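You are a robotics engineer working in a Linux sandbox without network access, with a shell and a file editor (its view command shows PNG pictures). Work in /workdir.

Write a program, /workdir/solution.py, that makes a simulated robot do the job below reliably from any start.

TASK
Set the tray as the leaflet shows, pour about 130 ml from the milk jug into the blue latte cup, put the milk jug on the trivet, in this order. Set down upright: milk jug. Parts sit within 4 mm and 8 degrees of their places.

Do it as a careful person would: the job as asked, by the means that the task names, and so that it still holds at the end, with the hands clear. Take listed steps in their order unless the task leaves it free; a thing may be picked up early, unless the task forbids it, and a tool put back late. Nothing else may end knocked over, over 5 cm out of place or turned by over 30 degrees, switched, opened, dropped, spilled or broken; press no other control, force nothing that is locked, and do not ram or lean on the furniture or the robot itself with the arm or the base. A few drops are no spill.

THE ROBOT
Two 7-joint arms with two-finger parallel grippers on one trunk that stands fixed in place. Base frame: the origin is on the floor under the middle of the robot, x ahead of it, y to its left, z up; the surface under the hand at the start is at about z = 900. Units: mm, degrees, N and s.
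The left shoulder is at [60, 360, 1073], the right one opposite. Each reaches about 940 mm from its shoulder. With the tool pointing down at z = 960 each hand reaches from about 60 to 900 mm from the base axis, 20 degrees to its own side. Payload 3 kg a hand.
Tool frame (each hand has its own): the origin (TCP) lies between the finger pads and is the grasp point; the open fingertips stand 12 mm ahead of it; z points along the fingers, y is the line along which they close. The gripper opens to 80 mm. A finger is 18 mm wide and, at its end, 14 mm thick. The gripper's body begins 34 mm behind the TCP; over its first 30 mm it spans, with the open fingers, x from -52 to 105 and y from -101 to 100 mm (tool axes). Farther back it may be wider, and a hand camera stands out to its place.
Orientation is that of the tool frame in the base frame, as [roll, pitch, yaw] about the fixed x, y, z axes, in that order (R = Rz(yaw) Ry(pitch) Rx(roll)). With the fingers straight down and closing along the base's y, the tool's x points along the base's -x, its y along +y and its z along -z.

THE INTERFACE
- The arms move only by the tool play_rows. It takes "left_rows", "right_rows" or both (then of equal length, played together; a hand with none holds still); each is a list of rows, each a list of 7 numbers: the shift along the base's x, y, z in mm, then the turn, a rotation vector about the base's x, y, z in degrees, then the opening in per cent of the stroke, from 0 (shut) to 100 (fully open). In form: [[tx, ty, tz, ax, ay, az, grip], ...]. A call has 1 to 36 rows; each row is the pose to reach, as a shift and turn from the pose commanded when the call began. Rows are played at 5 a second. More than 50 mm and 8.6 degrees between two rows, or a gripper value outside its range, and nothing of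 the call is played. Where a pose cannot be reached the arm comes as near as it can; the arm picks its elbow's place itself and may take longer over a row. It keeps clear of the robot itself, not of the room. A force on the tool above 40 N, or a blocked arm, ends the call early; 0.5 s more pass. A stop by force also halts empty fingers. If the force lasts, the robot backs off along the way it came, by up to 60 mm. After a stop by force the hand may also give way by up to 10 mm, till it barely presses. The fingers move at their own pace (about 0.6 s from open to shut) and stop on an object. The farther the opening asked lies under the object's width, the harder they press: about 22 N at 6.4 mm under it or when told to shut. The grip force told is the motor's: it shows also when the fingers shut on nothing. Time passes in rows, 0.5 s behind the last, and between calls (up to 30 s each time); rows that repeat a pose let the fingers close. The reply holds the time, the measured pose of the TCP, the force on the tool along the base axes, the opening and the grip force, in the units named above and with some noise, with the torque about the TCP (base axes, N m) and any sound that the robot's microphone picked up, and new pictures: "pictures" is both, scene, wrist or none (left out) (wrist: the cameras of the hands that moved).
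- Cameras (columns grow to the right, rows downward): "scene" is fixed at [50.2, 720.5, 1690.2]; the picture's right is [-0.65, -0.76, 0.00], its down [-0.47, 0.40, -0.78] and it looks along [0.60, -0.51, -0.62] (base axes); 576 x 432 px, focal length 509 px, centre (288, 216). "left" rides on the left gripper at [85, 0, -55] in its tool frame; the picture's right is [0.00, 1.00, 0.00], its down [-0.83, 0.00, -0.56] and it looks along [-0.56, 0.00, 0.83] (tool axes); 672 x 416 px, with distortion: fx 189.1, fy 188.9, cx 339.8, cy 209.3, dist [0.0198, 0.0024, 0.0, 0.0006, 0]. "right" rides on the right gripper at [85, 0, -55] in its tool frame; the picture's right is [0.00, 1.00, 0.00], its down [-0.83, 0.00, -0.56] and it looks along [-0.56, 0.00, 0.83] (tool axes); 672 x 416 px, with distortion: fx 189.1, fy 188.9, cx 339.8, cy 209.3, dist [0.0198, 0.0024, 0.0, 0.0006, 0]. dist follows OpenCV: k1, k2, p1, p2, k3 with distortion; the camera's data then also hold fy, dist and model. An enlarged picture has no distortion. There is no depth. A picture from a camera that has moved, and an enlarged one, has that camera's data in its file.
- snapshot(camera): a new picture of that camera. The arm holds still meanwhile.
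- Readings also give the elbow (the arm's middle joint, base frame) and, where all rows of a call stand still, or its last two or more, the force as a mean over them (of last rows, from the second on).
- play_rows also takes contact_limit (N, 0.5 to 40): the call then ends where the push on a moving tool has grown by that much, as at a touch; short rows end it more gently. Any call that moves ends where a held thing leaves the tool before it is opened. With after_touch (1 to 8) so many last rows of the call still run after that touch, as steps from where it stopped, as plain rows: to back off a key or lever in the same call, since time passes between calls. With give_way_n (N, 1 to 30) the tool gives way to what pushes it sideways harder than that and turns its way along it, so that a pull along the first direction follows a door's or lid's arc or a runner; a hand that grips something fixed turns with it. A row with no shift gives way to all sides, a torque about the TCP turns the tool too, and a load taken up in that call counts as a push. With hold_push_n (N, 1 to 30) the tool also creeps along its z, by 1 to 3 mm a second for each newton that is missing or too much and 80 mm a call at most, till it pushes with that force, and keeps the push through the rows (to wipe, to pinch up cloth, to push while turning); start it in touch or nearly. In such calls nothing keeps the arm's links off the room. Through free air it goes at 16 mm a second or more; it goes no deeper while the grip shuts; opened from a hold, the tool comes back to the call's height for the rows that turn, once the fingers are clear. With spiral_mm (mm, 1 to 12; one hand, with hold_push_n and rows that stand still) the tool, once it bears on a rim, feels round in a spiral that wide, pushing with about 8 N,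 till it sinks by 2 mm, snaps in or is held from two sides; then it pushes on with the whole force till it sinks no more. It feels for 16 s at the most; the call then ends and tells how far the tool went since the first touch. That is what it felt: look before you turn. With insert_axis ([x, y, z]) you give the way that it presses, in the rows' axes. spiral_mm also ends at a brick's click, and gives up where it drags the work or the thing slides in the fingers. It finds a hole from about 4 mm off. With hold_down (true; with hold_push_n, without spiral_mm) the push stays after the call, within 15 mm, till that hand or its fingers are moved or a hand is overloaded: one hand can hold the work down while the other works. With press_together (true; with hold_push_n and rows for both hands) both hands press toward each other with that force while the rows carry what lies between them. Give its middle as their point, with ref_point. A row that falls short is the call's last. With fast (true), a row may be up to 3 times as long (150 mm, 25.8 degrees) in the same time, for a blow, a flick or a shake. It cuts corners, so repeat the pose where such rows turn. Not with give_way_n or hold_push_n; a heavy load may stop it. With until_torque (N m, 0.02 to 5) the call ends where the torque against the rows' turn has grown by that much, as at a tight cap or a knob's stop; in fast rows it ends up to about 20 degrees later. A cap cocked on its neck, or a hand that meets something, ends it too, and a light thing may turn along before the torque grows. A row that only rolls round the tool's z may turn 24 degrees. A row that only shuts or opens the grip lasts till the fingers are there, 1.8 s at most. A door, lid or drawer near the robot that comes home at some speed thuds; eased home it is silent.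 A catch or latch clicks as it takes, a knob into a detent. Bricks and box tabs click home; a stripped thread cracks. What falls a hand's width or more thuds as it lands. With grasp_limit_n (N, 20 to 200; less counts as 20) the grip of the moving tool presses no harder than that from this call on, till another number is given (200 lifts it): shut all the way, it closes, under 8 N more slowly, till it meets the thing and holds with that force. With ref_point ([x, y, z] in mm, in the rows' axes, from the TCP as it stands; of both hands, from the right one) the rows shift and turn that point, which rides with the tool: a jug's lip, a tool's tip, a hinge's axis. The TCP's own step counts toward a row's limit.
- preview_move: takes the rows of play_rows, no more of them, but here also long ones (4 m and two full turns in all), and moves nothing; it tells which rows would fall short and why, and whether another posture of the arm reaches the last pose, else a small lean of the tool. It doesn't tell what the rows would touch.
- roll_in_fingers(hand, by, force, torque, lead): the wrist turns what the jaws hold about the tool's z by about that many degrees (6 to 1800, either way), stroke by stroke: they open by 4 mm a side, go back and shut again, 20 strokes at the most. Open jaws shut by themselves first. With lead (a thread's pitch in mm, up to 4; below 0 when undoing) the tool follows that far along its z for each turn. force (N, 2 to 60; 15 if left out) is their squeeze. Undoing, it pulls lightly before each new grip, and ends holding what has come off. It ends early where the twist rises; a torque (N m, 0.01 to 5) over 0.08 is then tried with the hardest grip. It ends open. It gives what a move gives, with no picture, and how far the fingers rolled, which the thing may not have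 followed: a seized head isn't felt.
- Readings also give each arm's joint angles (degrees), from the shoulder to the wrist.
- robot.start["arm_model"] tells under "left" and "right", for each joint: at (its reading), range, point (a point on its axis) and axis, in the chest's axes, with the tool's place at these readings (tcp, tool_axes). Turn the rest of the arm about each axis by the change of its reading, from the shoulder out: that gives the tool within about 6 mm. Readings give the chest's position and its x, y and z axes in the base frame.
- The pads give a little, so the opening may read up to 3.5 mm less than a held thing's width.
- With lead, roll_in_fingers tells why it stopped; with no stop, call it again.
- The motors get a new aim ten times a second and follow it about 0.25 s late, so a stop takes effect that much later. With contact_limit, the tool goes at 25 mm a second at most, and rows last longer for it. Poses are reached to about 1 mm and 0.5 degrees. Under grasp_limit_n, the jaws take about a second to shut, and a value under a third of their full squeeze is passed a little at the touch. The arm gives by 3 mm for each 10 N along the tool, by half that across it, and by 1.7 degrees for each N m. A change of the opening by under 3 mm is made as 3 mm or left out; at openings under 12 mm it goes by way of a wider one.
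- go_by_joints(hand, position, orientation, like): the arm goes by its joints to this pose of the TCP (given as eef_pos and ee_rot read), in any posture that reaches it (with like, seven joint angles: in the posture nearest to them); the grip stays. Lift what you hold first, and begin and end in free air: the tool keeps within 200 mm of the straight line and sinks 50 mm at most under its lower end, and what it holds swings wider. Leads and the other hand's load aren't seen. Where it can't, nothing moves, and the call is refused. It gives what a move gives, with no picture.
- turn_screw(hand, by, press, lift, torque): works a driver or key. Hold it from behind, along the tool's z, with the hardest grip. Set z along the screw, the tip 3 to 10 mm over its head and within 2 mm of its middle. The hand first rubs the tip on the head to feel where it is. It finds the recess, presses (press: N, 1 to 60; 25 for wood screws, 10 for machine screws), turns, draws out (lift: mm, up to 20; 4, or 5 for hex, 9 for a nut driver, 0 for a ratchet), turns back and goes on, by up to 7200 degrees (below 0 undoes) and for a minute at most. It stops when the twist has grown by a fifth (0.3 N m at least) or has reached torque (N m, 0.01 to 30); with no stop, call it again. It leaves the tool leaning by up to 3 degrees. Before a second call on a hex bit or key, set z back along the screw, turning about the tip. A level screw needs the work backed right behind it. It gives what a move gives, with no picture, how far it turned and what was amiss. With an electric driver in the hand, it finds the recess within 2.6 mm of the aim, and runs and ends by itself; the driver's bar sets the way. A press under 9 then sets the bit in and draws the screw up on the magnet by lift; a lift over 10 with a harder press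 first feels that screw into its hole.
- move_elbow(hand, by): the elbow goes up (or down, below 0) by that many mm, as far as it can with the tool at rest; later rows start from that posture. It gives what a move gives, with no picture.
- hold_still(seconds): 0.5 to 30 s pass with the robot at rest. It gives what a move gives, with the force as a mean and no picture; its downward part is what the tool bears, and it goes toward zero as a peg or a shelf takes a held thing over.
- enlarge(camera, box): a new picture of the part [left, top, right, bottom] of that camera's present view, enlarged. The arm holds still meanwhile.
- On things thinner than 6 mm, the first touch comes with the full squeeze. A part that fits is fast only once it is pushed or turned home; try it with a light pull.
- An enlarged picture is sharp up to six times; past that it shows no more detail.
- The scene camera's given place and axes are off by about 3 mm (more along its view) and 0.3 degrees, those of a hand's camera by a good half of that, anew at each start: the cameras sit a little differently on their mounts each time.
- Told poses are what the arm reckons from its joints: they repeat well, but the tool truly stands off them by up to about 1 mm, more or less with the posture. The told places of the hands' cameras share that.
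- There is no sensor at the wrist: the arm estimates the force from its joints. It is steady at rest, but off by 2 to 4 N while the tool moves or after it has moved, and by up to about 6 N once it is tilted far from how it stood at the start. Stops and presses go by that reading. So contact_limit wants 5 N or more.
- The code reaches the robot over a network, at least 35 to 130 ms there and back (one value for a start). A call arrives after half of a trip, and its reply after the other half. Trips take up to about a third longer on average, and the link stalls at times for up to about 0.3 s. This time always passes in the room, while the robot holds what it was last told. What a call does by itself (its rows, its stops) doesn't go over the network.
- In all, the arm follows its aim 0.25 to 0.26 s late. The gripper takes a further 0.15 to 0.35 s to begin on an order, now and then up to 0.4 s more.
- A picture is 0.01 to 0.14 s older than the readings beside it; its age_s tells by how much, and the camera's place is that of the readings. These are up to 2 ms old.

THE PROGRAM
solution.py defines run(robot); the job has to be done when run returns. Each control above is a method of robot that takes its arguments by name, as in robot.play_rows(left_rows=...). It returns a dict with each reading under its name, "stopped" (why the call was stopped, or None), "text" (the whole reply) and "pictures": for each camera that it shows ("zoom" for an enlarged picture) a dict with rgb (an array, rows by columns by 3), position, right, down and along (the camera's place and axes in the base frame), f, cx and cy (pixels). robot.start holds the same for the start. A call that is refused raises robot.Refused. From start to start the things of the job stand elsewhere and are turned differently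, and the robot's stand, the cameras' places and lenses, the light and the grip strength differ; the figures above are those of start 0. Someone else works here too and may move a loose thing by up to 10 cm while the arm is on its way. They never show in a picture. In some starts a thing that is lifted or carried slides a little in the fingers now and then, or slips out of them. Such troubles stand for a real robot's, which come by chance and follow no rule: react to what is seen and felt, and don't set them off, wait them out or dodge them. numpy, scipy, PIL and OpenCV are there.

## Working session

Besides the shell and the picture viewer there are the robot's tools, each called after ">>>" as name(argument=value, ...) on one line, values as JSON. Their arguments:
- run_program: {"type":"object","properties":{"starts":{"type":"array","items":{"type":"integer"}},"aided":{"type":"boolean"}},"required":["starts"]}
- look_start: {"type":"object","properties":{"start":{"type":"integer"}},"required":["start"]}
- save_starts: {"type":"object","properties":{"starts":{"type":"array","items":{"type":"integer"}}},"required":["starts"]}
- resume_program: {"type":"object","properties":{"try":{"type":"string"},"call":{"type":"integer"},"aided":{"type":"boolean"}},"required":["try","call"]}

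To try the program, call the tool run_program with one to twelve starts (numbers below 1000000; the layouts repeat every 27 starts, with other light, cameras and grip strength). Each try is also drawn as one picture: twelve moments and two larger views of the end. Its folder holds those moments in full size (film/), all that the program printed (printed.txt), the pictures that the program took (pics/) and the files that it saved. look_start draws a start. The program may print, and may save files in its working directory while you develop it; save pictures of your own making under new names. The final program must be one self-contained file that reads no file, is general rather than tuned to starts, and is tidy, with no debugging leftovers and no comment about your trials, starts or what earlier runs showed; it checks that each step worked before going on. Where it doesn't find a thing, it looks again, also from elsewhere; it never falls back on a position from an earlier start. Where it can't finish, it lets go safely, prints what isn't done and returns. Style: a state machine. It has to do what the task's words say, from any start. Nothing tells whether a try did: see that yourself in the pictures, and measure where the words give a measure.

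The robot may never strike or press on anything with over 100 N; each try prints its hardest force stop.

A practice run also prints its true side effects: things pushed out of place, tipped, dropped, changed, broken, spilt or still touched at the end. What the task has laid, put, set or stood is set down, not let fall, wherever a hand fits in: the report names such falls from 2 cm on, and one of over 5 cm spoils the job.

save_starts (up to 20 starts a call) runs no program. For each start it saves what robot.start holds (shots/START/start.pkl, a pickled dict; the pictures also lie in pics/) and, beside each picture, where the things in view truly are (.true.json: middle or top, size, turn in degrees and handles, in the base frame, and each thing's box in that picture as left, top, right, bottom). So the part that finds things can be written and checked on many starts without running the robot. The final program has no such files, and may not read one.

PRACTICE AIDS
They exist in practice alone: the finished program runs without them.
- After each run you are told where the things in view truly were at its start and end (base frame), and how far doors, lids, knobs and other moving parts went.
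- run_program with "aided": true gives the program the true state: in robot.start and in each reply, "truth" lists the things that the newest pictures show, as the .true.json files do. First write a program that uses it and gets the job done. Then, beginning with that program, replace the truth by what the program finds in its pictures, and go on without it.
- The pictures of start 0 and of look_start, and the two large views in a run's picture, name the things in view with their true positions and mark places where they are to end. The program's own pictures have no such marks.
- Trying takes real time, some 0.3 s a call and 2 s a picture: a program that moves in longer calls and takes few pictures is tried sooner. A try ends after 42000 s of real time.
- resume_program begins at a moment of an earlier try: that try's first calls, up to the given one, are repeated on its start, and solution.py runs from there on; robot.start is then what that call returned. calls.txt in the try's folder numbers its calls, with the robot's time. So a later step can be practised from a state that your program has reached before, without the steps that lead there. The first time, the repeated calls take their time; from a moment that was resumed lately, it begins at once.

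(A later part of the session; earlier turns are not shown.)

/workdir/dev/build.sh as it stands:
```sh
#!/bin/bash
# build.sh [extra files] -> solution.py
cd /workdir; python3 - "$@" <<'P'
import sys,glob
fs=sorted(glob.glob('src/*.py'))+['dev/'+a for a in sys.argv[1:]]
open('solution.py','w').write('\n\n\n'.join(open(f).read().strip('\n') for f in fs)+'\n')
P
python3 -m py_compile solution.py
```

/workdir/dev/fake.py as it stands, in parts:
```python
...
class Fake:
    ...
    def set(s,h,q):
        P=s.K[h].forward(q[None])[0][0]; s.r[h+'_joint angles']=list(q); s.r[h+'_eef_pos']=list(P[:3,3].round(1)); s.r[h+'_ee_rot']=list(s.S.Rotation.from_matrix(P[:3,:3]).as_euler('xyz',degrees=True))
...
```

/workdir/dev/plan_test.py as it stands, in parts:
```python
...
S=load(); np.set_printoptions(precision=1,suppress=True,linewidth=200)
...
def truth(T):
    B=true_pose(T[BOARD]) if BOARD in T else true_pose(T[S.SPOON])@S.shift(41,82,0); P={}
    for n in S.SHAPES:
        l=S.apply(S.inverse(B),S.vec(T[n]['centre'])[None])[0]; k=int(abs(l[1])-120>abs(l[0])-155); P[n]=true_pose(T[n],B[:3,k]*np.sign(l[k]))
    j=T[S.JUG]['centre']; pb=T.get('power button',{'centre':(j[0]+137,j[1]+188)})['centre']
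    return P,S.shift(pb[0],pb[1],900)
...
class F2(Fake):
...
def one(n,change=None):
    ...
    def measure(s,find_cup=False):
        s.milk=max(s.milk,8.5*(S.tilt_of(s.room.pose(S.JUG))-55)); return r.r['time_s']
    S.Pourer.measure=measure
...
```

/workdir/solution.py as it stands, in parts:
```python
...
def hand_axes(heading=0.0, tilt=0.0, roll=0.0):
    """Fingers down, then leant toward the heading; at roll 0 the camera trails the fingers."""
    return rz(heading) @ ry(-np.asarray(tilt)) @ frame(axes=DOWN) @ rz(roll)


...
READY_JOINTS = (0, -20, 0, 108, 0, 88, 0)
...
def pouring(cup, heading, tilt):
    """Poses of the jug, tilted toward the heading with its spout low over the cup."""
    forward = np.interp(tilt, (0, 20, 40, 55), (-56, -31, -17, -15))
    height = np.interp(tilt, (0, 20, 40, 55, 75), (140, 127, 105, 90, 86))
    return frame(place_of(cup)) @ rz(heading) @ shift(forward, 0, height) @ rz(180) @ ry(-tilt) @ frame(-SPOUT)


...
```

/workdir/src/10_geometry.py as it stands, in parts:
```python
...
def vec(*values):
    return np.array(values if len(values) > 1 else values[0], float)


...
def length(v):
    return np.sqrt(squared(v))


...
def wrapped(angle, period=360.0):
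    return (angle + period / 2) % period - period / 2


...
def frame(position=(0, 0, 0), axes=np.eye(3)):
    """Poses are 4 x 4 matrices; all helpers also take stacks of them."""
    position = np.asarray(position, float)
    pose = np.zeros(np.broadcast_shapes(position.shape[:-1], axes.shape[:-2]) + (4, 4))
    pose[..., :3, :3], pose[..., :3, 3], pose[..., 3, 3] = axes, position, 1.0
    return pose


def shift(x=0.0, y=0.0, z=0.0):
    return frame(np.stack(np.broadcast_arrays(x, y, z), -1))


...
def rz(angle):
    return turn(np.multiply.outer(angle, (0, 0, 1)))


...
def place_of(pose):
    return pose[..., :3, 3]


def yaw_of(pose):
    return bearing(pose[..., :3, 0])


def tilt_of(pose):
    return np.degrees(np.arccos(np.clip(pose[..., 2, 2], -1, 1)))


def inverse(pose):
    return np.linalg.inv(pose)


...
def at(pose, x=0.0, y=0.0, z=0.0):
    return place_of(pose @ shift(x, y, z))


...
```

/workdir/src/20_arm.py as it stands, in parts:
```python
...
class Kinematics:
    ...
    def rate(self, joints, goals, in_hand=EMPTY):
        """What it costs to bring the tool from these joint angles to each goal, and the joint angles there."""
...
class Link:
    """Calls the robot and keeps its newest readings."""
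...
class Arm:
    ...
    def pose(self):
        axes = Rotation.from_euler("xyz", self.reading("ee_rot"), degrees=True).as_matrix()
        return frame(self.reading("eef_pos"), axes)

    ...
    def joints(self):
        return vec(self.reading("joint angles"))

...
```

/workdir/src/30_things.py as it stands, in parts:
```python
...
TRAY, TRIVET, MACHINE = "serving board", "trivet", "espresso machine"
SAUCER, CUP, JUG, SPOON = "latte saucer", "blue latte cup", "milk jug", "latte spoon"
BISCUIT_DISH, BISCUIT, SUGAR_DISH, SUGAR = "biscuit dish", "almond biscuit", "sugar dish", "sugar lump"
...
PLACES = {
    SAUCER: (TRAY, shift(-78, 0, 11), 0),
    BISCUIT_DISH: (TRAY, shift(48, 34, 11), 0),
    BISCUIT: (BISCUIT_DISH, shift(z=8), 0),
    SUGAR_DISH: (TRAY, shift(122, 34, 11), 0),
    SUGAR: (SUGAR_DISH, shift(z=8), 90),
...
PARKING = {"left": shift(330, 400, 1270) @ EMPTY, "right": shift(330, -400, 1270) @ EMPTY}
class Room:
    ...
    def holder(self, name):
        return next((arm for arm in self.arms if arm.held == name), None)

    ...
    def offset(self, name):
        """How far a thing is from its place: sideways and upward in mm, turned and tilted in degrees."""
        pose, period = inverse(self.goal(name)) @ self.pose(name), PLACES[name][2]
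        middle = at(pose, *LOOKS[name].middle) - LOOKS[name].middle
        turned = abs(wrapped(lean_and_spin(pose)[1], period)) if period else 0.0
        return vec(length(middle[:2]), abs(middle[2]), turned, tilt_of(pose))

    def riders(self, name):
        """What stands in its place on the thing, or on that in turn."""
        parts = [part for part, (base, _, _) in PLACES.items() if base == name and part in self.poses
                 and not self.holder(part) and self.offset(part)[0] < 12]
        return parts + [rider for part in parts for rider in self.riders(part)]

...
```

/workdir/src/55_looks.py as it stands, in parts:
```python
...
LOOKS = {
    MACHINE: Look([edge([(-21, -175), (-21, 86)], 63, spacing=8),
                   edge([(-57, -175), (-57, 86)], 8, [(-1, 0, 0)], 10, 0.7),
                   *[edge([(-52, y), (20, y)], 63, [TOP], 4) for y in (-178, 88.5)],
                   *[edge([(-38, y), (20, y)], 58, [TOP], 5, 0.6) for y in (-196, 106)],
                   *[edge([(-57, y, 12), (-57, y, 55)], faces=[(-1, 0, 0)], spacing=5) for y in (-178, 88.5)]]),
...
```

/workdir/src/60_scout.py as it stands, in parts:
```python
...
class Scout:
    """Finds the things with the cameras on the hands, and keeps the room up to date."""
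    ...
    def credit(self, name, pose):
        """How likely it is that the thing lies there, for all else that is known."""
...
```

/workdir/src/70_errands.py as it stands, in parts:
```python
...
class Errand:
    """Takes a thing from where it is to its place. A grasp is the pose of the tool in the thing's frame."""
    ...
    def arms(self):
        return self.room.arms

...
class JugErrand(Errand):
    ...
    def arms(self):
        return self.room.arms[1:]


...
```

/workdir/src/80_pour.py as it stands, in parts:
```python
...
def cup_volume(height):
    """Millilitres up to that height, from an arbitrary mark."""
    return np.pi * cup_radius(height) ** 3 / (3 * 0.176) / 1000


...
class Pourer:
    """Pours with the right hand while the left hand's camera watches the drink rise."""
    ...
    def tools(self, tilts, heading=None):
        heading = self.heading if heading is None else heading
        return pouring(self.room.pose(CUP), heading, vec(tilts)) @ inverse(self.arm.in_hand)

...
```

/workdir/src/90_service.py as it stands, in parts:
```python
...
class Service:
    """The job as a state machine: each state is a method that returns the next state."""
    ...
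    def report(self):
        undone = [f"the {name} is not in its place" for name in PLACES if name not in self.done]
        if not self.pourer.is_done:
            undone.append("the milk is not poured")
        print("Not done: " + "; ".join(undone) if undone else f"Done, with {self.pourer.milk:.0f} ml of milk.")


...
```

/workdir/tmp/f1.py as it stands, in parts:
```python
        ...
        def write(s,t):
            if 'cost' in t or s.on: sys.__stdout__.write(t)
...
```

```bash
cd /workdir && export OMP_NUM_THREADS=1 OPENBLAS_NUM_THREADS=1; sed -i 's/s.milk=max(s.milk,8.5\*(S.tilt_of(s.room.pose(S.JUG))-55))/s.milk=max(s.milk,8.5*(s.tilt-55)+(10 if find_cup and s.milk else 0))/' dev/plan_test.py; (python3 dev/plan_test.py $(seq 2 14) > tmp/o1 2>&1 &  python3 dev/plan_test.py $(seq 15 26) > tmp/o2 2>&1; wait); cat tmp/o1 tmp/o2 | cut -c1-200 | uniq | sed 's/Done, with//' | paste -s -d' ' | sed 's/cpu \([0-9]*\) /cpu \1\n/g' | cut -c1-330
```

```text
2 milk jug: there is no way to pour milk jug: there is no way to pour Not done: the milk jug is not in its place; the milk is not poured     r26 r0 r12 l0 l0 r0 r37 r0 r88 hd 0.0 strain 0.1 calls 125 relax 6 t 203 cpu 12
3  124 ml of milk.     r26 r10 r9 r30 l0 l0 r26 r0 r88 hd 0.0 strain 0.2 calls 153 relax 7 t 259 cpu 10
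4  124 ml of milk.     r26 r0 r0 r0 l0 l0 r26 r0 r88 hd -10.0 strain 0.7 calls 154 relax 7 t 268 cpu 10
5  124 ml of milk.     r26 r12 r12 r31 l0 l0 l26 l0 r88 hd -10.0 strain 0.6 calls 154 relax 6 t 278 cpu 9
6  124 ml of milk.     r26 l0 r0 r28 r0 r0 r37 r0 r88 hd -10.0 strain 0.1 calls 153 relax 7 t 265 cpu 10
7  124 ml of milk.     r26 r0 r6 r0 r0 r0 r26 r0 r88 hd -10.0 strain 0.2 calls 152 relax 5 t 261 cpu 10
8  124 ml of milk.     r26 r0 r0 r0 r15 r0 l37 l0 r88 hd -10.0 strain 0.3 calls 153 relax 6 t 264 cpu 9
9 milk jug: there is no way to pour milk jug: there is no way to pour Not done: the milk jug is not in its place; the milk is not poured     r26 r0 r0 r0 r0 r0 r26 r0 r88 hd 0.0 strain 0.0 calls 124 relax 4 t 203 cpu 11
10  124 ml of milk.     r26 r4 r0 r36 l0 r0 l37 l0 r88 hd -10.0 strain 0.3 calls 156 relax 8 t 283 cpu 9
11  124 ml of milk.     r26 r0 r1 r9 r0 l0 r37 r0 r88 hd -10.0 strain 0.7 calls 153 relax 7 t 265 cpu 11
12  124 ml of milk.     r26 r0 r0 r0 r0 r0 l16 l0 r88 hd -10.0 strain 0.4 calls 153 relax 6 t 260 cpu 10
13 milk jug: there is no way to pour milk jug: there is no way to pour Not done: the milk jug is not in its place; the milk is not poured     r17 r9 r0 r0 l0 r0 l37 r0 r88 hd 0.0 strain 0.7 calls 126 relax 7 t 218 cpu 10
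14  124 ml of milk.     r26 r12 r12 r5 l0 l0 l37 l0 r88 hd -10.0 strain 0.7 calls 153 relax 6 t 272 cpu 9
15 milk jug: there is no way to pour milk jug: there is no way to pour Not done: the milk jug is not in its place; the milk is not poured     r26 r22 r12 r0 r0 r0 r26 r0 r88 hd 0.0 strain 0.2 calls 124 relax 4 t 205 cpu 11
16 milk jug: there is no way to pour milk jug: there is no way to pour Not done: the milk jug is not in its place; the milk is not poured     r26 r8 l12 l0 l12 r0 l26 l0 r88 hd 0.0 strain 0.3 calls 127 relax 7 t 225 cpu 10
17  124 ml of milk.     r26 r0 l6 r0 r0 l0 l37 l0 r88 hd -10.0 strain 0.2 calls 155 relax 8 t 272 cpu 10
18 milk jug: there is no way to pour milk jug: there is no way to pour Not done: the milk jug is not in its place; the milk is not poured     r26 r0 r0 l0 r0 l0 l37 r0 r88 hd 0.0 strain 0.6 calls 126 relax 7 t 215 cpu 10
19  124 ml of milk.     r26 r12 r0 l0 r16 l0 r37 r0 r88 [r post False 507] hd -10.0 strain inf calls 154 relax 9 t 271 cpu 12
20 milk jug: there is no way to pour milk jug: there is no way to pour Not done: the milk jug is not in its place; the milk is not poured     r26 r0 r6 r0 r0 l0 l37 l0 r88 hd 0.0 strain 0.0 calls 125 relax 5 t 211 cpu 9
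21 milk jug: there is no way to pour milk jug: there is no way to pour Not done: the milk jug is not in its place; the milk is not poured     r26 r0 r2 r44 r0 r0 l26 r0 r88 hd 0.0 strain inf calls 126 relax 5 t 208 cpu 9
22  124 ml of milk.     r26 l0 r0 r0 l0 l0 r37 r0 r88 hd -10.0 strain 0.9 calls 155 relax 9 t 263 cpu 12
23  124 ml of milk.     r26 r0 r0 r0 r0 l0 l37 l0 r88 hd -10.0 strain 0.3 calls 153 relax 6 t 264 cpu 9
24  124 ml of milk.     r26 r0 r0 r0 l0 l0 r26 r0 r88 hd -10.0 strain 0.8 calls 154 relax 7 t 264 cpu 10
25 milk jug: there is no way to pour milk jug: there is no way to pour Not done: the milk jug is not in its place; the milk is not poured     r26 r19 r0 r0 r0 l0 l37 r0 r88 hd 0.0 strain 0.7 calls 124 relax 5 t 206 cpu 10
26  124 ml of milk.     r26 r0 r0 l40 l0 l0 l37 l0 r88 hd -10.0 strain 0.3 calls 153 relax 6 t 268 cpu 9
```

```bash
cd /workdir && cat > dev/y0.py <<'P'
# dev overlay: logs pictures, truth and errors to files; the logic stays unaided
import pickle,time,traceback
np.set_printoptions(precision=1,suppress=True,linewidth=200)
SIZE_Z={TRAY:16,TRIVET:8,SAUCER:21,BISCUIT_DISH:22,SUGAR_DISH:19,BISCUIT:19,SUGAR:16,SPOON:8,CUP:65,JUG:110}
OFFX={CUP:17.5,JUG:9}
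SHORT={TRAY:'tray',TRIVET:'trivet',SAUCER:'saucer',BISCUIT_DISH:'green',SUGAR_DISH:'blue',BISCUIT:'biscuit',SUGAR:'lump',SPOON:'spoon',CUP:'cup',JUG:'jug',MACHINE:'machine'}
class D: log=[]; T={}; n=0; tag=''; lines=[]; link=None; job=None; scores=[]; states=[]
def say(*a): D.lines.append(f"{D.n:3d} {D.link.readings['time_s']:6.1f} "+' '.join(str(x) for x in a))
_call=Link.call
def _note(r):
    tr=r.get('truth')
    for t in (tr['things'] if isinstance(tr,dict) else tr or []):
        old=D.T.get(t['name']); D.T[t['name']]=t
        if old and t['name'] in SHORT and D.job and not D.job.room.holder(t['name']) and not (D.job.errand and D.job.errand.name==t['name'] and D.job.errand.lifted is not None) and length(vec(old['centre'])-t['centre'])>2.5: say('  TRUTH MOVED',SHORT[t['name']],old['centre'],t['centre'],'yaw',old['yaw'],t['yaw'],'tilt',t['tilt'])
def call(s,name,**a):
    D.link=s; r=_call(s,name,**a); D.n+=1; _note(r)
    if r.get('stopped'): say('  stopped:',r['stopped'])
    if name=='enlarge':
        p=r['pictures']['zoom']; arm=[x for x in D.job.room.arms if x.side==a['camera']][0]
        D.log.append(dict(pic={**p,'rgb':None,'png':cv2.imencode('.png',p['rgb'])[1]},hand=a['camera'],tag=D.tag,truth=r.get('truth'),call=D.n,offset=arm.camera.offset,white=arm.camera.white,
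            beliefs={n:D.job.room.pose(n) for n in D.job.room.poses},held=[x.held for x in D.job.room.arms],state={k:v for k,v in s.readings.items() if k not in('pictures','truth','text','arm_model')}))
    return r
Link.call=call
def err(name,P):
    t=D.T.get(name)
    if not t: return f'at {place_of(P)} tilt {tilt_of(P):.0f}'
    tt=t['tilt'] if name!=SUGAR else abs(wrapped(t['tilt'],90))
    return f"err {at(P,OFFX.get(name,0),0,SIZE_Z[name]/2)-vec(t['centre'])} tilt {tilt_of(P):.1f}/{tt:.0f}"+(f" yaw {wrapped(yaw_of(P)-t['yaw'],90 if name==SUGAR else 360):.1f}" if len(LOOKS[name].spins)>1 else '')
_bf=best_fit
def best_fit(*a,**k):
    r=_bf(*a,**k); D.scores.append(r[1]); return r
_track=Scout.track
def track(s,name,arms,views=None):
    D.tag='track '+SHORT[name]; D.scores=[]; b=s.room.pose(name); r=_track(s,name,arms,views); P=s.room.pose(name); h=s.room.holder(name)
    say(f'  #{len(D.log)-1} track',SHORT[name],''.join(a.side[0] for a in arms),r,'/'.join('%.2f'%x for x in D.scores),'moved %.1f'%length(place_of(P)-place_of(b)),err(name,P),f'held o={h.opening}' if h else ''); return r
Scout.track=track
_spot=Scout.spot; _cu=Scout.close_ups; _credit=Scout.credit; _search=search; _identify=identify
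def spot(s,name,views,middle,half):
    global search,identify
    D.tag='spot '+SHORT[name]; t0=time.process_time(); txt=[]
    def good(P): t=D.T.get(name); return '' if not t else '*' if length(at(P,OFFX.get(name,0),0,SIZE_Z[name]/2)-vec(t['centre']))<6 else '!'
    def search(*a):
        global identify
        F=_search(*a); txt.extend('%.2f%s'%(m*s.credit(name,p),good(p)) for p,m in sorted(F,key=lambda f:-f[1]*s.credit(name,f[0]))[:4]); txt.append('|')
        def identify(*a): p,m=_identify(*a); txt.append('%.2f%s'%(m,good(p))); return p,m
        return F
    try: r=_spot(s,name,views,middle,half)
    finally: search,identify=_search,_identify
    say(f'  #{len(D.log)-1} spot',SHORT[name],r,*txt,err(name,s.room.poses[name]) if r else '','cpu %.1f'%(time.process_time()-t0)); D.tag='tile'; return r
Scout.spot=spot
_sm=Scout.spot_machine
def sm(s,g):
    r=_sm(s,g); t=D.T.get('power button'); say('  machine',r,place_of(s.room.machine) if r else '',t and t['centre']); return r
Scout.spot_machine=sm
_dl=drink_level
def drink_level(*a):
    r=_dl(*a); p=D.job.pourer; say(f'  #{len(D.log)-1} level %.2f clear %.3f milk %.1f tilt %.1f'%(*r,cup_volume(r[0])-(p.espresso or cup_volume(r[0])),tilt_of(D.job.room.pose(JUG))),'true tilt',D.T.get(JUG,{}).get('tilt'),'o',p.arm.opening); return r
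_ip=Errand.is_in_place
def ip(s,l=1.0):
    r=_ip(s,l); txt=''
    if D.T:
        def tp(n): t=D.T[n]; return frame(t['centre'])@rz(t['yaw'])@shift(-OFFX.get(n,0),0,-SIZE_Z[n]/2)
        b,pl,per=PLACES[s.name]; G=frame(place_of(tp(b)))@rz(D.T[TRAY]['yaw'])@pl; E=inverse(G)@tp(s.name)
        txt=f"TRUE {place_of(E)} yaw {wrapped(yaw_of(E),per) if per else 0:.1f} tilt {D.T[s.name]['tilt']}"
    say('  placed',SHORT[s.name],r,s.room.offset(s.name),txt); return r
Errand.is_in_place=ip
def wrap(n):
    f=getattr(Service,n)
    def g(s,*a):
        e=s.errand; arm=e and e.arm; D.tag=n
        if n=='take_setback': say('SETBACK',a[0])
        elif n not in('plan','choose_step'): say(n,SHORT.get(s.step,s.step),*((arm.side,'o',arm.opening,'q',arm.joints.round().astype(int)) if arm else ()))
        if n=='approach': D.states.append((D.n,dict(poses=dict(s.room.poses),machine=s.room.machine,done=set(s.done),cams=[(a.camera.mount,a.camera.offset,a.camera.white) for a in s.room.arms])))
        return f(s,*a)
    setattr(Service,n,g)
for n in 'survey plan approach take pour carry set_down check inspect take_setback recover search finish'.split(): wrap(n)
def run(robot):
    _note(robot.start); D.job=job=Service(robot); D.link=job.room.arms[0].link; D.link.readings.setdefault('time_s',0)
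    try: job.run()
    except Exception: say(traceback.format_exc()); raise
    finally:
        say('end cpu %.0f'%time.process_time()); open('dev.txt','w').write('\n'.join(D.lines)+'\n'); pickle.dump(D.log,open('log.pkl','wb')); pickle.dump(D.states,open('states.pkl','wb'))
P
```

```text
(no output)
```

```bash
cd /workdir && export OMP_NUM_THREADS=1 OPENBLAS_NUM_THREADS=1; cat > tmp/p1.py <<'P'
import sys; sys.path.insert(0,'dev')
from plan_test import *
def cost(s,heading):
    arm=s.arm; path=s.tools(np.arange(0,81,10.),heading); c,j=arm.kinematics.rate(arm.joints,path[:1],arm.in_hand)
    H,st=arm.kinematics.track(j[0],path[None]); r=_c(s,heading)
    if heading in(-20,0,20,40) and not s.posts>1: print('\n  hd',heading,'%.2f'%r,*[H[0,k].round().astype(int) for k in(0,6,7,8)],end='')
    return r
_c=S.Pourer.cost; S.Pourer.cost=cost
for n in(0,2,16): one(n)
P
python3 tmp/p1.py | cut -c1-200; bash dev/build.sh y0.py
```

```text
0 
  hd -20.0 2.33 [  4  21  52 124 158  43  -1] [-17  29  70 114 141  30  67] [-20  32  73 112 137  27  77] [-22  37  76 109 133  23  87]
  hd 0.0 inf [ -8  14  53 132 123  55  24] [-13  18  55 119 107  52  99] [-13  20  55 115 104  51 112] [-12  23  54 112 101  50 124]
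  hd 20.0 inf [-13  17  46 130  91  72  37] [-10  24  44 111  83  71 111] [ -8  26  43 107  81  71 124] [ -7  29  42 102  79  71 136]
  hd 40.0 inf [-13  28  39 114  64  89  46] [ -3  36  35  93  65  92 119] [ -1  38  34  87  64  93 132] [  1  42  34  81  64  93 145]Done, with 124 ml of milk.
    r26 r0 r4 r0 r0 r0 r26 r0 r88 hd -10.0 strain 0.2 calls 152 relax 5 t 259 cpu 10
2 
  hd -20.0 inf [ 59  23  16 111 186  42 -11] [ 41  18  27 108 171  33  59] [ 38  18  29 107 168  32  72] [ 34  18  31 106 164  31  84]
  hd 0.0 inf [ 51  14  18 124 151  48  15] [ 41  14  20 115 134  45  91] [ 40  14  21 113 131  45 103] [ 38  15  21 111 128  45 116]
  hd 20.0 inf [ 44  11  14 131 118  64  32] [ 40  15  13 115 108  65 106] [ 39  16  12 112 106  65 118] [ 39  19  12 108 104  65 130]
  hd 40.0 inf [ 37  16   7 124  91  84  40] [ 37  23   7 104  88  86 113] [ 37  25   7  99  88  86 125] [ 38  28   7  94  88  87 138]milk jug: there is no way to pour
milk jug: there is no way to pour
milk jug: there is no way to pour
milk jug: there is no way to pour
milk jug: there is no way to pour
milk jug: there is no way to pour
Not done: the milk jug is not in its place; the milk is not poured
    r26 r0 r12 l0 l0 r0 r37 r0 r88 hd 0.0 strain 0.1 calls 125 relax 6 t 203 cpu 13
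16 
  hd -20.0 inf [ 40  49  29  72 158  23  -2] [ 23  62  62  57 124   4  64] [ 22  65  69  55 111   1  81] [ 21  67  71  55  96   0 104]
  hd 0.0 inf [ 27  40  34  91 119  37  29] [ 25  45  36  76  97  36 111] [ 26  47  34  71  93  36 125] [ 27  49  33  66  89  38 139]
  hd 20.0 inf [22 38 28 95 92 59 47] [ 26  48  24  68  82  63 125] [ 28  52  23  60  80  65 139] [ 30  59  21  48  77  66 155]
  hd 40.0 inf [20 47 22 79 72 84 58] [ 31  75  21  21  68  93 145] [ 35  94  33   1  55  96 168] [ 19  69  46  26  41  83 164]milk jug: there is no way to pour
milk jug: there is no way to pour
milk jug: there is no way to pour
milk jug: there is no way to pour
milk jug: there is no way to pour
milk jug: there is no way to pour
Not done: the milk jug is not in its place; the milk is not poured
    r26 r8 l12 l0 l12 r0 l26 l0 r88 hd 0.0 strain 0.3 calls 127 relax 7 t 225 cpu 11
```

>>> run_program(starts=[0], aided=true)

```text
start 0: the program crashed; ended at 30 s after 32 calls; force stops 0; side effects: none; picture: runs/014_start0/film.png
truly, at the start (base frame, mm): serving board middle [594.0, 74.0, 908.0], turned -93.0 degrees; latte saucer middle [707.0, -218.0, 920.0], turned 81.0 degrees; blue latte cup middle [776.0, 134.0, 932.0], turned 110.0 degrees; biscuit dish middle [632.0, -361.0, 921.0], turned 99.0 degrees; sugar dish middle [577.0, -161.0, 919.0], turned -8.0 degrees; almond biscuit middle [615.0, -464.0, 916.0], turned -100.0 degrees; sugar lump middle [725.0, -440.0, 918.0], turned -141.0 degrees; latte spoon middle [553.0, -261.0, 923.0], turned -90.0 degrees; milk jug middle [765.0, -13.0, 955.0], turned -118.0 degrees; trivet middle [898.0, -185.0, 904.0], turned -176.0 degrees; crockery board middle [635.0, -302.0, 909.0], turned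 -90.0 degrees; power button middle [902.0, 174.0, 1192.0], slid to -0.0 (shut 0.0, open 2.0); dose dial middle [893.0, 131.0, 1176.0], turned to 60.0 degrees (shut 0.0, open 60.0); grind button middle [896.0, 174.0, 1168.0], slid to -0.0 (shut 0.0, open 2.0)
truly, at the end (base frame, mm): serving board middle [594.0, 74.0, 908.0], turned -93.0 degrees; latte saucer middle [707.0, -218.0, 920.0], turned 81.0 degrees; blue latte cup middle [776.0, 134.0, 932.0], turned 110.0 degrees; biscuit dish middle [632.0, -361.0, 921.0], turned 99.0 degrees; sugar dish middle [577.0, -161.0, 919.0], turned -8.0 degrees; almond biscuit middle [615.0, -464.0, 916.0], turned -100.0 degrees; sugar lump middle [725.0, -440.0, 918.0], turned -141.0 degrees; latte spoon middle [553.0, -261.0, 923.0], turned -90.0 degrees; milk jug middle [765.0, -13.0, 955.0], turned -118.0 degrees; trivet middle [898.0, -185.0, 904.0], turned -176.0 degrees; crockery board middle [635.0, -302.0, 909.0], turned -90.0 degrees
truly, parts that move: power button slides from 0 (shut) to 2 (open) mm: -0 at the start, -0 to -0 on the way, -0 at the end; dose dial turns from 0 (shut) to 60 (open) degrees: 60 at the start, 60 to 60 on the way, 60 at the end; grind button slides from 0 (shut) to 2 (open) mm: -0 at the start, -0 to -0 on the way, -0 at the end; two-cup button slides from 0 (shut) to 2 (open) mm: -0 at the start, -0 to -0 on the way, -0 at the end; one-cup button slides from 0 (shut) to 2 (open) mm: -0 at the start, -0 to -0 on the way, -0 at the end; steam wand turns from 0 (shut) to 45 (open) degrees: -0 at the start, -0 to -0 on the way, -0 at the end; program button slides from 0 (shut) to 2 (open) mm: -0 at the start, -0 to -0 on the way, -0 at the end
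lution.py", line 1956, in run
    try: job.run()
         ~~~~~~~^^
  File "solution.py", line 1727, in run
    state = state()
  File "solution.py", line 1951, in g
    return f(s,*a)
  File "solution.py", line 1751, in survey
    self.scout.survey()
    ~~~~~~~~~~~~~~~~~^^
  File "solution.py", line 1048, in survey
    self.find([SAUCER, BISCUIT_DISH, SUGAR_DISH, SPOON, BISCUIT, SUGAR], tray + (30, -370, 9), 230)
    ~~~~~~~~~^^^^^^^^^^^^^^^^^^^^^^^^^^^^^^^^^^^^^^^^^^^^^^^^^^^^^^^^^^^^^^^^^^^^^^^^^^^^^^^^^^^^^^
  File "solution.py", line 1084, in find
    self.spot_machine(growth) if name == MACHINE else self.spot(name, views, middle, reach))]
                                                      ~~~~~~~~~^^^^^^^^^^^^^^^^^^^^^^^^^^^^
  File "solution.py", line 1924, in spot
    try: r=_spot(s,name,views,middle,half)
           ~~~~~^^^^^^^^^^^^^^^^^^^^^^^^^^
  File "solution.py", line 1118, in spot
    found = [(merit * self.credit(name, pose), pose) for pose, merit in search(look, views, middle, half)]
                                                                        ~~~~~~^^^^^^^^^^^^^^^^^^^^^^^^^^^
  File "solution.py", line 1921, in search
    F=_search(*a); txt.extend('%.2f%s'%(m*s.credit(name,p),good(p)) for p,m in sorted(F,key=lambda f:-f[1]*s.credit(name,f[0]))[:4]); txt.append('|')
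                                                                               ~~~~~~^^^^^^^^^^^^^^^^^^^^^^^^^^^^^^^^^^^^^^^^^^
  File "solution.py", line 1921, in <lambda>
    F=_search(*a); txt.extend('%.2f%s'%(m*s.credit(name,p),good(p)) for p,m in sorted(F,key=lambda f:-f[1]*s.credit(name,f[0]))[:4]); txt.append('|')
                                                                                                           ~~~~~~~~^^^^^^^^^^^
  File "solution.py", line 1111, in credit
    others = room.things([name, TRAY, PLACES.get(name, (None,))[0], *room.riders(name)])
                                                                     ~~~~~~~~~~~^^^^^^
  File "solution.py", line 566, in riders
    and not self.holder(part) and self.offset(part)[0] < 12]
                                  ~~~~~~~~~~~^^^^^^
  File "solution.py", line 558, in offset
    pose, period = inverse(self.goal(name)) @ self.pose(name), PLACES[name][2]
                           ~~~~~~~~~^^^^^^
  File "solution.py", line 554, in goal
    return frame(place_of(self.poses[base])) @ rz(yaw_of(self.poses[TRAY])) @ place
                          ~~~~~~~~~~^^^^^^
KeyError: 'latte saucer'
```

```bash
cd /workdir && export OMP_NUM_THREADS=1 OPENBLAS_NUM_THREADS=1; python3 - <<'P'
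s=open('src/30_things.py').read()
s=s.replace('''        parts = [part for part, (base, _, _) in PLACES.items() if base == name and part in self.poses
                 and not self.holder(part) and self.offset(part)[0] < 12]''','''        parts = [part for part, (base, _, _) in PLACES.items() if base == name and {base, part} <= set(self.poses)
                 and not self.holder(part) and self.offset(part)[0] < 12]''')
open('src/30_things.py','w').write(s)
P
bash dev/build.sh; cat > tmp/p2.py <<'P'
import sys; sys.path.insert(0,'dev')
from plan_test import *
from solution import *
P
cat > tmp/p2.py <<'P'
import sys; sys.path.insert(0,'dev')
from plan_test import *
g=vars(S); globals().update({k:v for k,v in g.items() if not k.startswith('__') and k not in('load','crowding')})
lay=[]
for n in range(27):
    r=F2(S,n); P,M=truth(r.T); lay.append((r,P))
for lean in(88,75,62,50):
  for hd in(-10,5,20,35):
    out=[]
    for r,P in lay:
        K=r.K['right']; q=K.track(vec(READY_JOINTS),np.array([[PARKING['right']]*4]))[0][0,-1]
        G=shift(73,0,85)@hand_axes(-90,lean,180)@shift(z=-9); J=frame(place_of(P[JUG]))@rz(182); cup=P[TRAY]@shift(-78,0,19)
        c,q1=K.rate(q,(J@G)[None]); path=pouring(cup,hd,np.arange(0,76,5.))@G; c2,q2=K.rate(q1[0],path[:1],inverse(G))
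        H,st=K.track(q2[0],path[None]); H=np.concatenate([q1,H[0]]); out.append([H[:,6].max(),H[:,5].min(),np.abs(H[:,4]).max(),H[:,3].min(),c[0],st[0]])
    o=np.array(out); print(lean,hd,'q7 med/max %.0f %.0f'%(np.median(o[:,0]),o[:,0].max()),'q6min %.0f'%o[:,1].min(),'q5max %.0f'%o[:,2].max(),'q4min %.0f'%o[:,3].min(),'pick cost max %.1f'%o[:,4].max(),'strain med %.1f inf %d'%(np.median(o[:,5]),np.isinf(o[:,5]).sum()))
P
python3 tmp/p2.py; bash dev/build.sh y0.py
```

```text
88 -10 q7 med/max 104 120 q6min 12 q5max 168 q4min 54 pick cost max 0.2 strain med 0.8 inf 3
88 5 q7 med/max 122 136 q6min 36 q5max 141 q4min 54 pick cost max 0.2 strain med inf inf 25
88 20 q7 med/max 130 146 q6min 55 q5max 117 q4min 54 pick cost max 0.2 strain med inf inf 27
88 35 q7 med/max 137 160 q6min 57 q5max 108 q4min 9 pick cost max 0.2 strain med inf inf 27
75 -10 q7 med/max 124 142 q6min 2 q5max 169 q4min 55 pick cost max 0.2 strain med inf inf 27
75 5 q7 med/max 132 150 q6min 23 q5max 134 q4min 55 pick cost max 0.2 strain med inf inf 27
75 20 q7 med/max 139 160 q6min 42 q5max 108 q4min 29 pick cost max 0.2 strain med inf inf 27
75 35 q7 med/max 145 176 q6min 45 q5max 98 q4min 5 pick cost max 0.2 strain med inf inf 27
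62 -10 q7 med/max 137 156 q6min -66 q5max 160 q4min 7 pick cost max 0.2 strain med inf inf 27
62 5 q7 med/max 142 174 q6min 11 q5max 115 q4min 4 pick cost max 0.2 strain med inf inf 27
62 20 q7 med/max 148 173 q6min 32 q5max 93 q4min 3 pick cost max 0.2 strain med inf inf 27
62 35 q7 med/max 160 179 q6min 35 q5max 82 q4min 6 pick cost max 0.2 strain med inf inf 27
50 -10 q7 med/max 146 170 q6min -6 q5max 94 q4min 16 pick cost max 0.5 strain med inf inf 27
50 5 q7 med/max 151 177 q6min 5 q5max 87 q4min 9 pick cost max 0.5 strain med inf inf 27
50 20 q7 med/max 159 183 q6min 28 q5max 77 q4min 2 pick cost max 0.5 strain med inf inf 27
50 35 q7 med/max 166 182 q6min 28 q5max 63 q4min 2 pick cost max 0.5 strain med inf inf 27
```

>>> run_program(starts=[0], aided=true)

```text
start 0: the program ran to its end; ended at 465 s after 370 calls; force stops 0; side effects: none; picture: runs/015_start0/film.png
truly, at the start (base frame, mm): serving board middle [594.0, 74.0, 908.0], turned -93.0 degrees; latte saucer middle [707.0, -218.0, 920.0], turned 81.0 degrees; blue latte cup middle [776.0, 134.0, 932.0], turned 110.0 degrees; biscuit dish middle [632.0, -361.0, 921.0], turned 99.0 degrees; sugar dish middle [577.0, -161.0, 919.0], turned -8.0 degrees; almond biscuit middle [615.0, -464.0, 916.0], turned -100.0 degrees; sugar lump middle [725.0, -440.0, 918.0], turned -141.0 degrees; latte spoon middle [553.0, -261.0, 923.0], turned -90.0 degrees; milk jug middle [765.0, -13.0, 955.0], turned -118.0 degrees; trivet middle [898.0, -185.0, 904.0], turned -176.0 degrees; crockery board middle [635.0, -302.0, 909.0], turned -90.0 degrees; power button middle [902.0, 174.0, 1192.0], slid to -0.0 (shut 0.0, open 2.0); dose dial middle [893.0, 131.0, 1176.0], turned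 to 60.0 degrees (shut 0.0, open 60.0); grind button middle [896.0, 174.0, 1168.0], slid to -0.0 (shut 0.0, open 2.0)
truly, at the end (base frame, mm): serving board middle [594.0, 74.0, 908.0], turned -93.0 degrees; latte saucer middle [678.0, -228.0, 920.0], turned 80.0 degrees; blue latte cup middle [776.0, 134.0, 932.0], turned 110.0 degrees; biscuit dish middle [625.0, 24.0, 922.0], turned 112.0 degrees; sugar dish middle [621.0, -49.0, 920.0], turned -11.0 degrees; almond biscuit middle [627.0, 23.0, 929.0], turned 138.0 degrees; sugar lump middle [621.0, -49.0, 927.0], turned 177.0 degrees; latte spoon middle [538.0, -4.0, 915.0], turned -94.0 degrees; milk jug middle [765.0, -13.0, 955.0], turned -118.0 degrees; trivet middle [898.0, -185.0, 904.0], turned -176.0 degrees
truly, parts that move: power button slides from 0 (shut) to 2 (open) mm: -0 at the start, -0 to -0 on the way, -0 at the end; dose dial turns from 0 (shut) to 60 (open) degrees: 60 at the start, 60 to 60 on the way, 60 at the end; grind button slides from 0 (shut) to 2 (open) mm: -0 at the start, -0 to -0 on the way, -0 at the end; two-cup button slides from 0 (shut) to 2 (open) mm: -0 at the start, -0 to -0 on the way, -0 at the end; one-cup button slides from 0 (shut) to 2 (open) mm: -0 at the start, -0 to -0 on the way, -0 at the end; steam wand turns from 0 (shut) to 45 (open) degrees: -0 at the start, -0 to -0 on the way, -0 at the end; program button slides from 0 (shut) to 2 (open) mm: -0 at the start, -0 to -0 on the way, -0 at the end; top coffee cabinet drawer slides from 0 (shut) to 475 (open) mm: 0 at the start, 0 to 0 on the way, 0 at the end
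latte saucer: the latte saucer is not where it was
latte saucer: the latte saucer is not where it was
latte saucer: the latte saucer is not where it was
latte saucer: the latte saucer is not where it was
latte saucer: the latte saucer is not where it was
latte saucer: the latte saucer is not where it was
almond biscuit: the almond biscuit doesn't sit right
almond biscuit: there is no way to take the almond biscuit
almond biscuit: there is no way to take the almond biscuit
almond biscuit: there is no way to take the almond biscuit
almond biscuit: there is no way to take the almond biscuit
almond biscuit: there is no way to take the almond biscuit
sugar lump: the right arm was stopped: stopped in row 15 (right hand): the held thing left the tool; the commanded pose is now the measured one
Not done: the latte saucer is not in its place; the almond biscuit is not in its place; the blue latte cup is not in its place; the milk jug is not in its place; the milk is not poured
```

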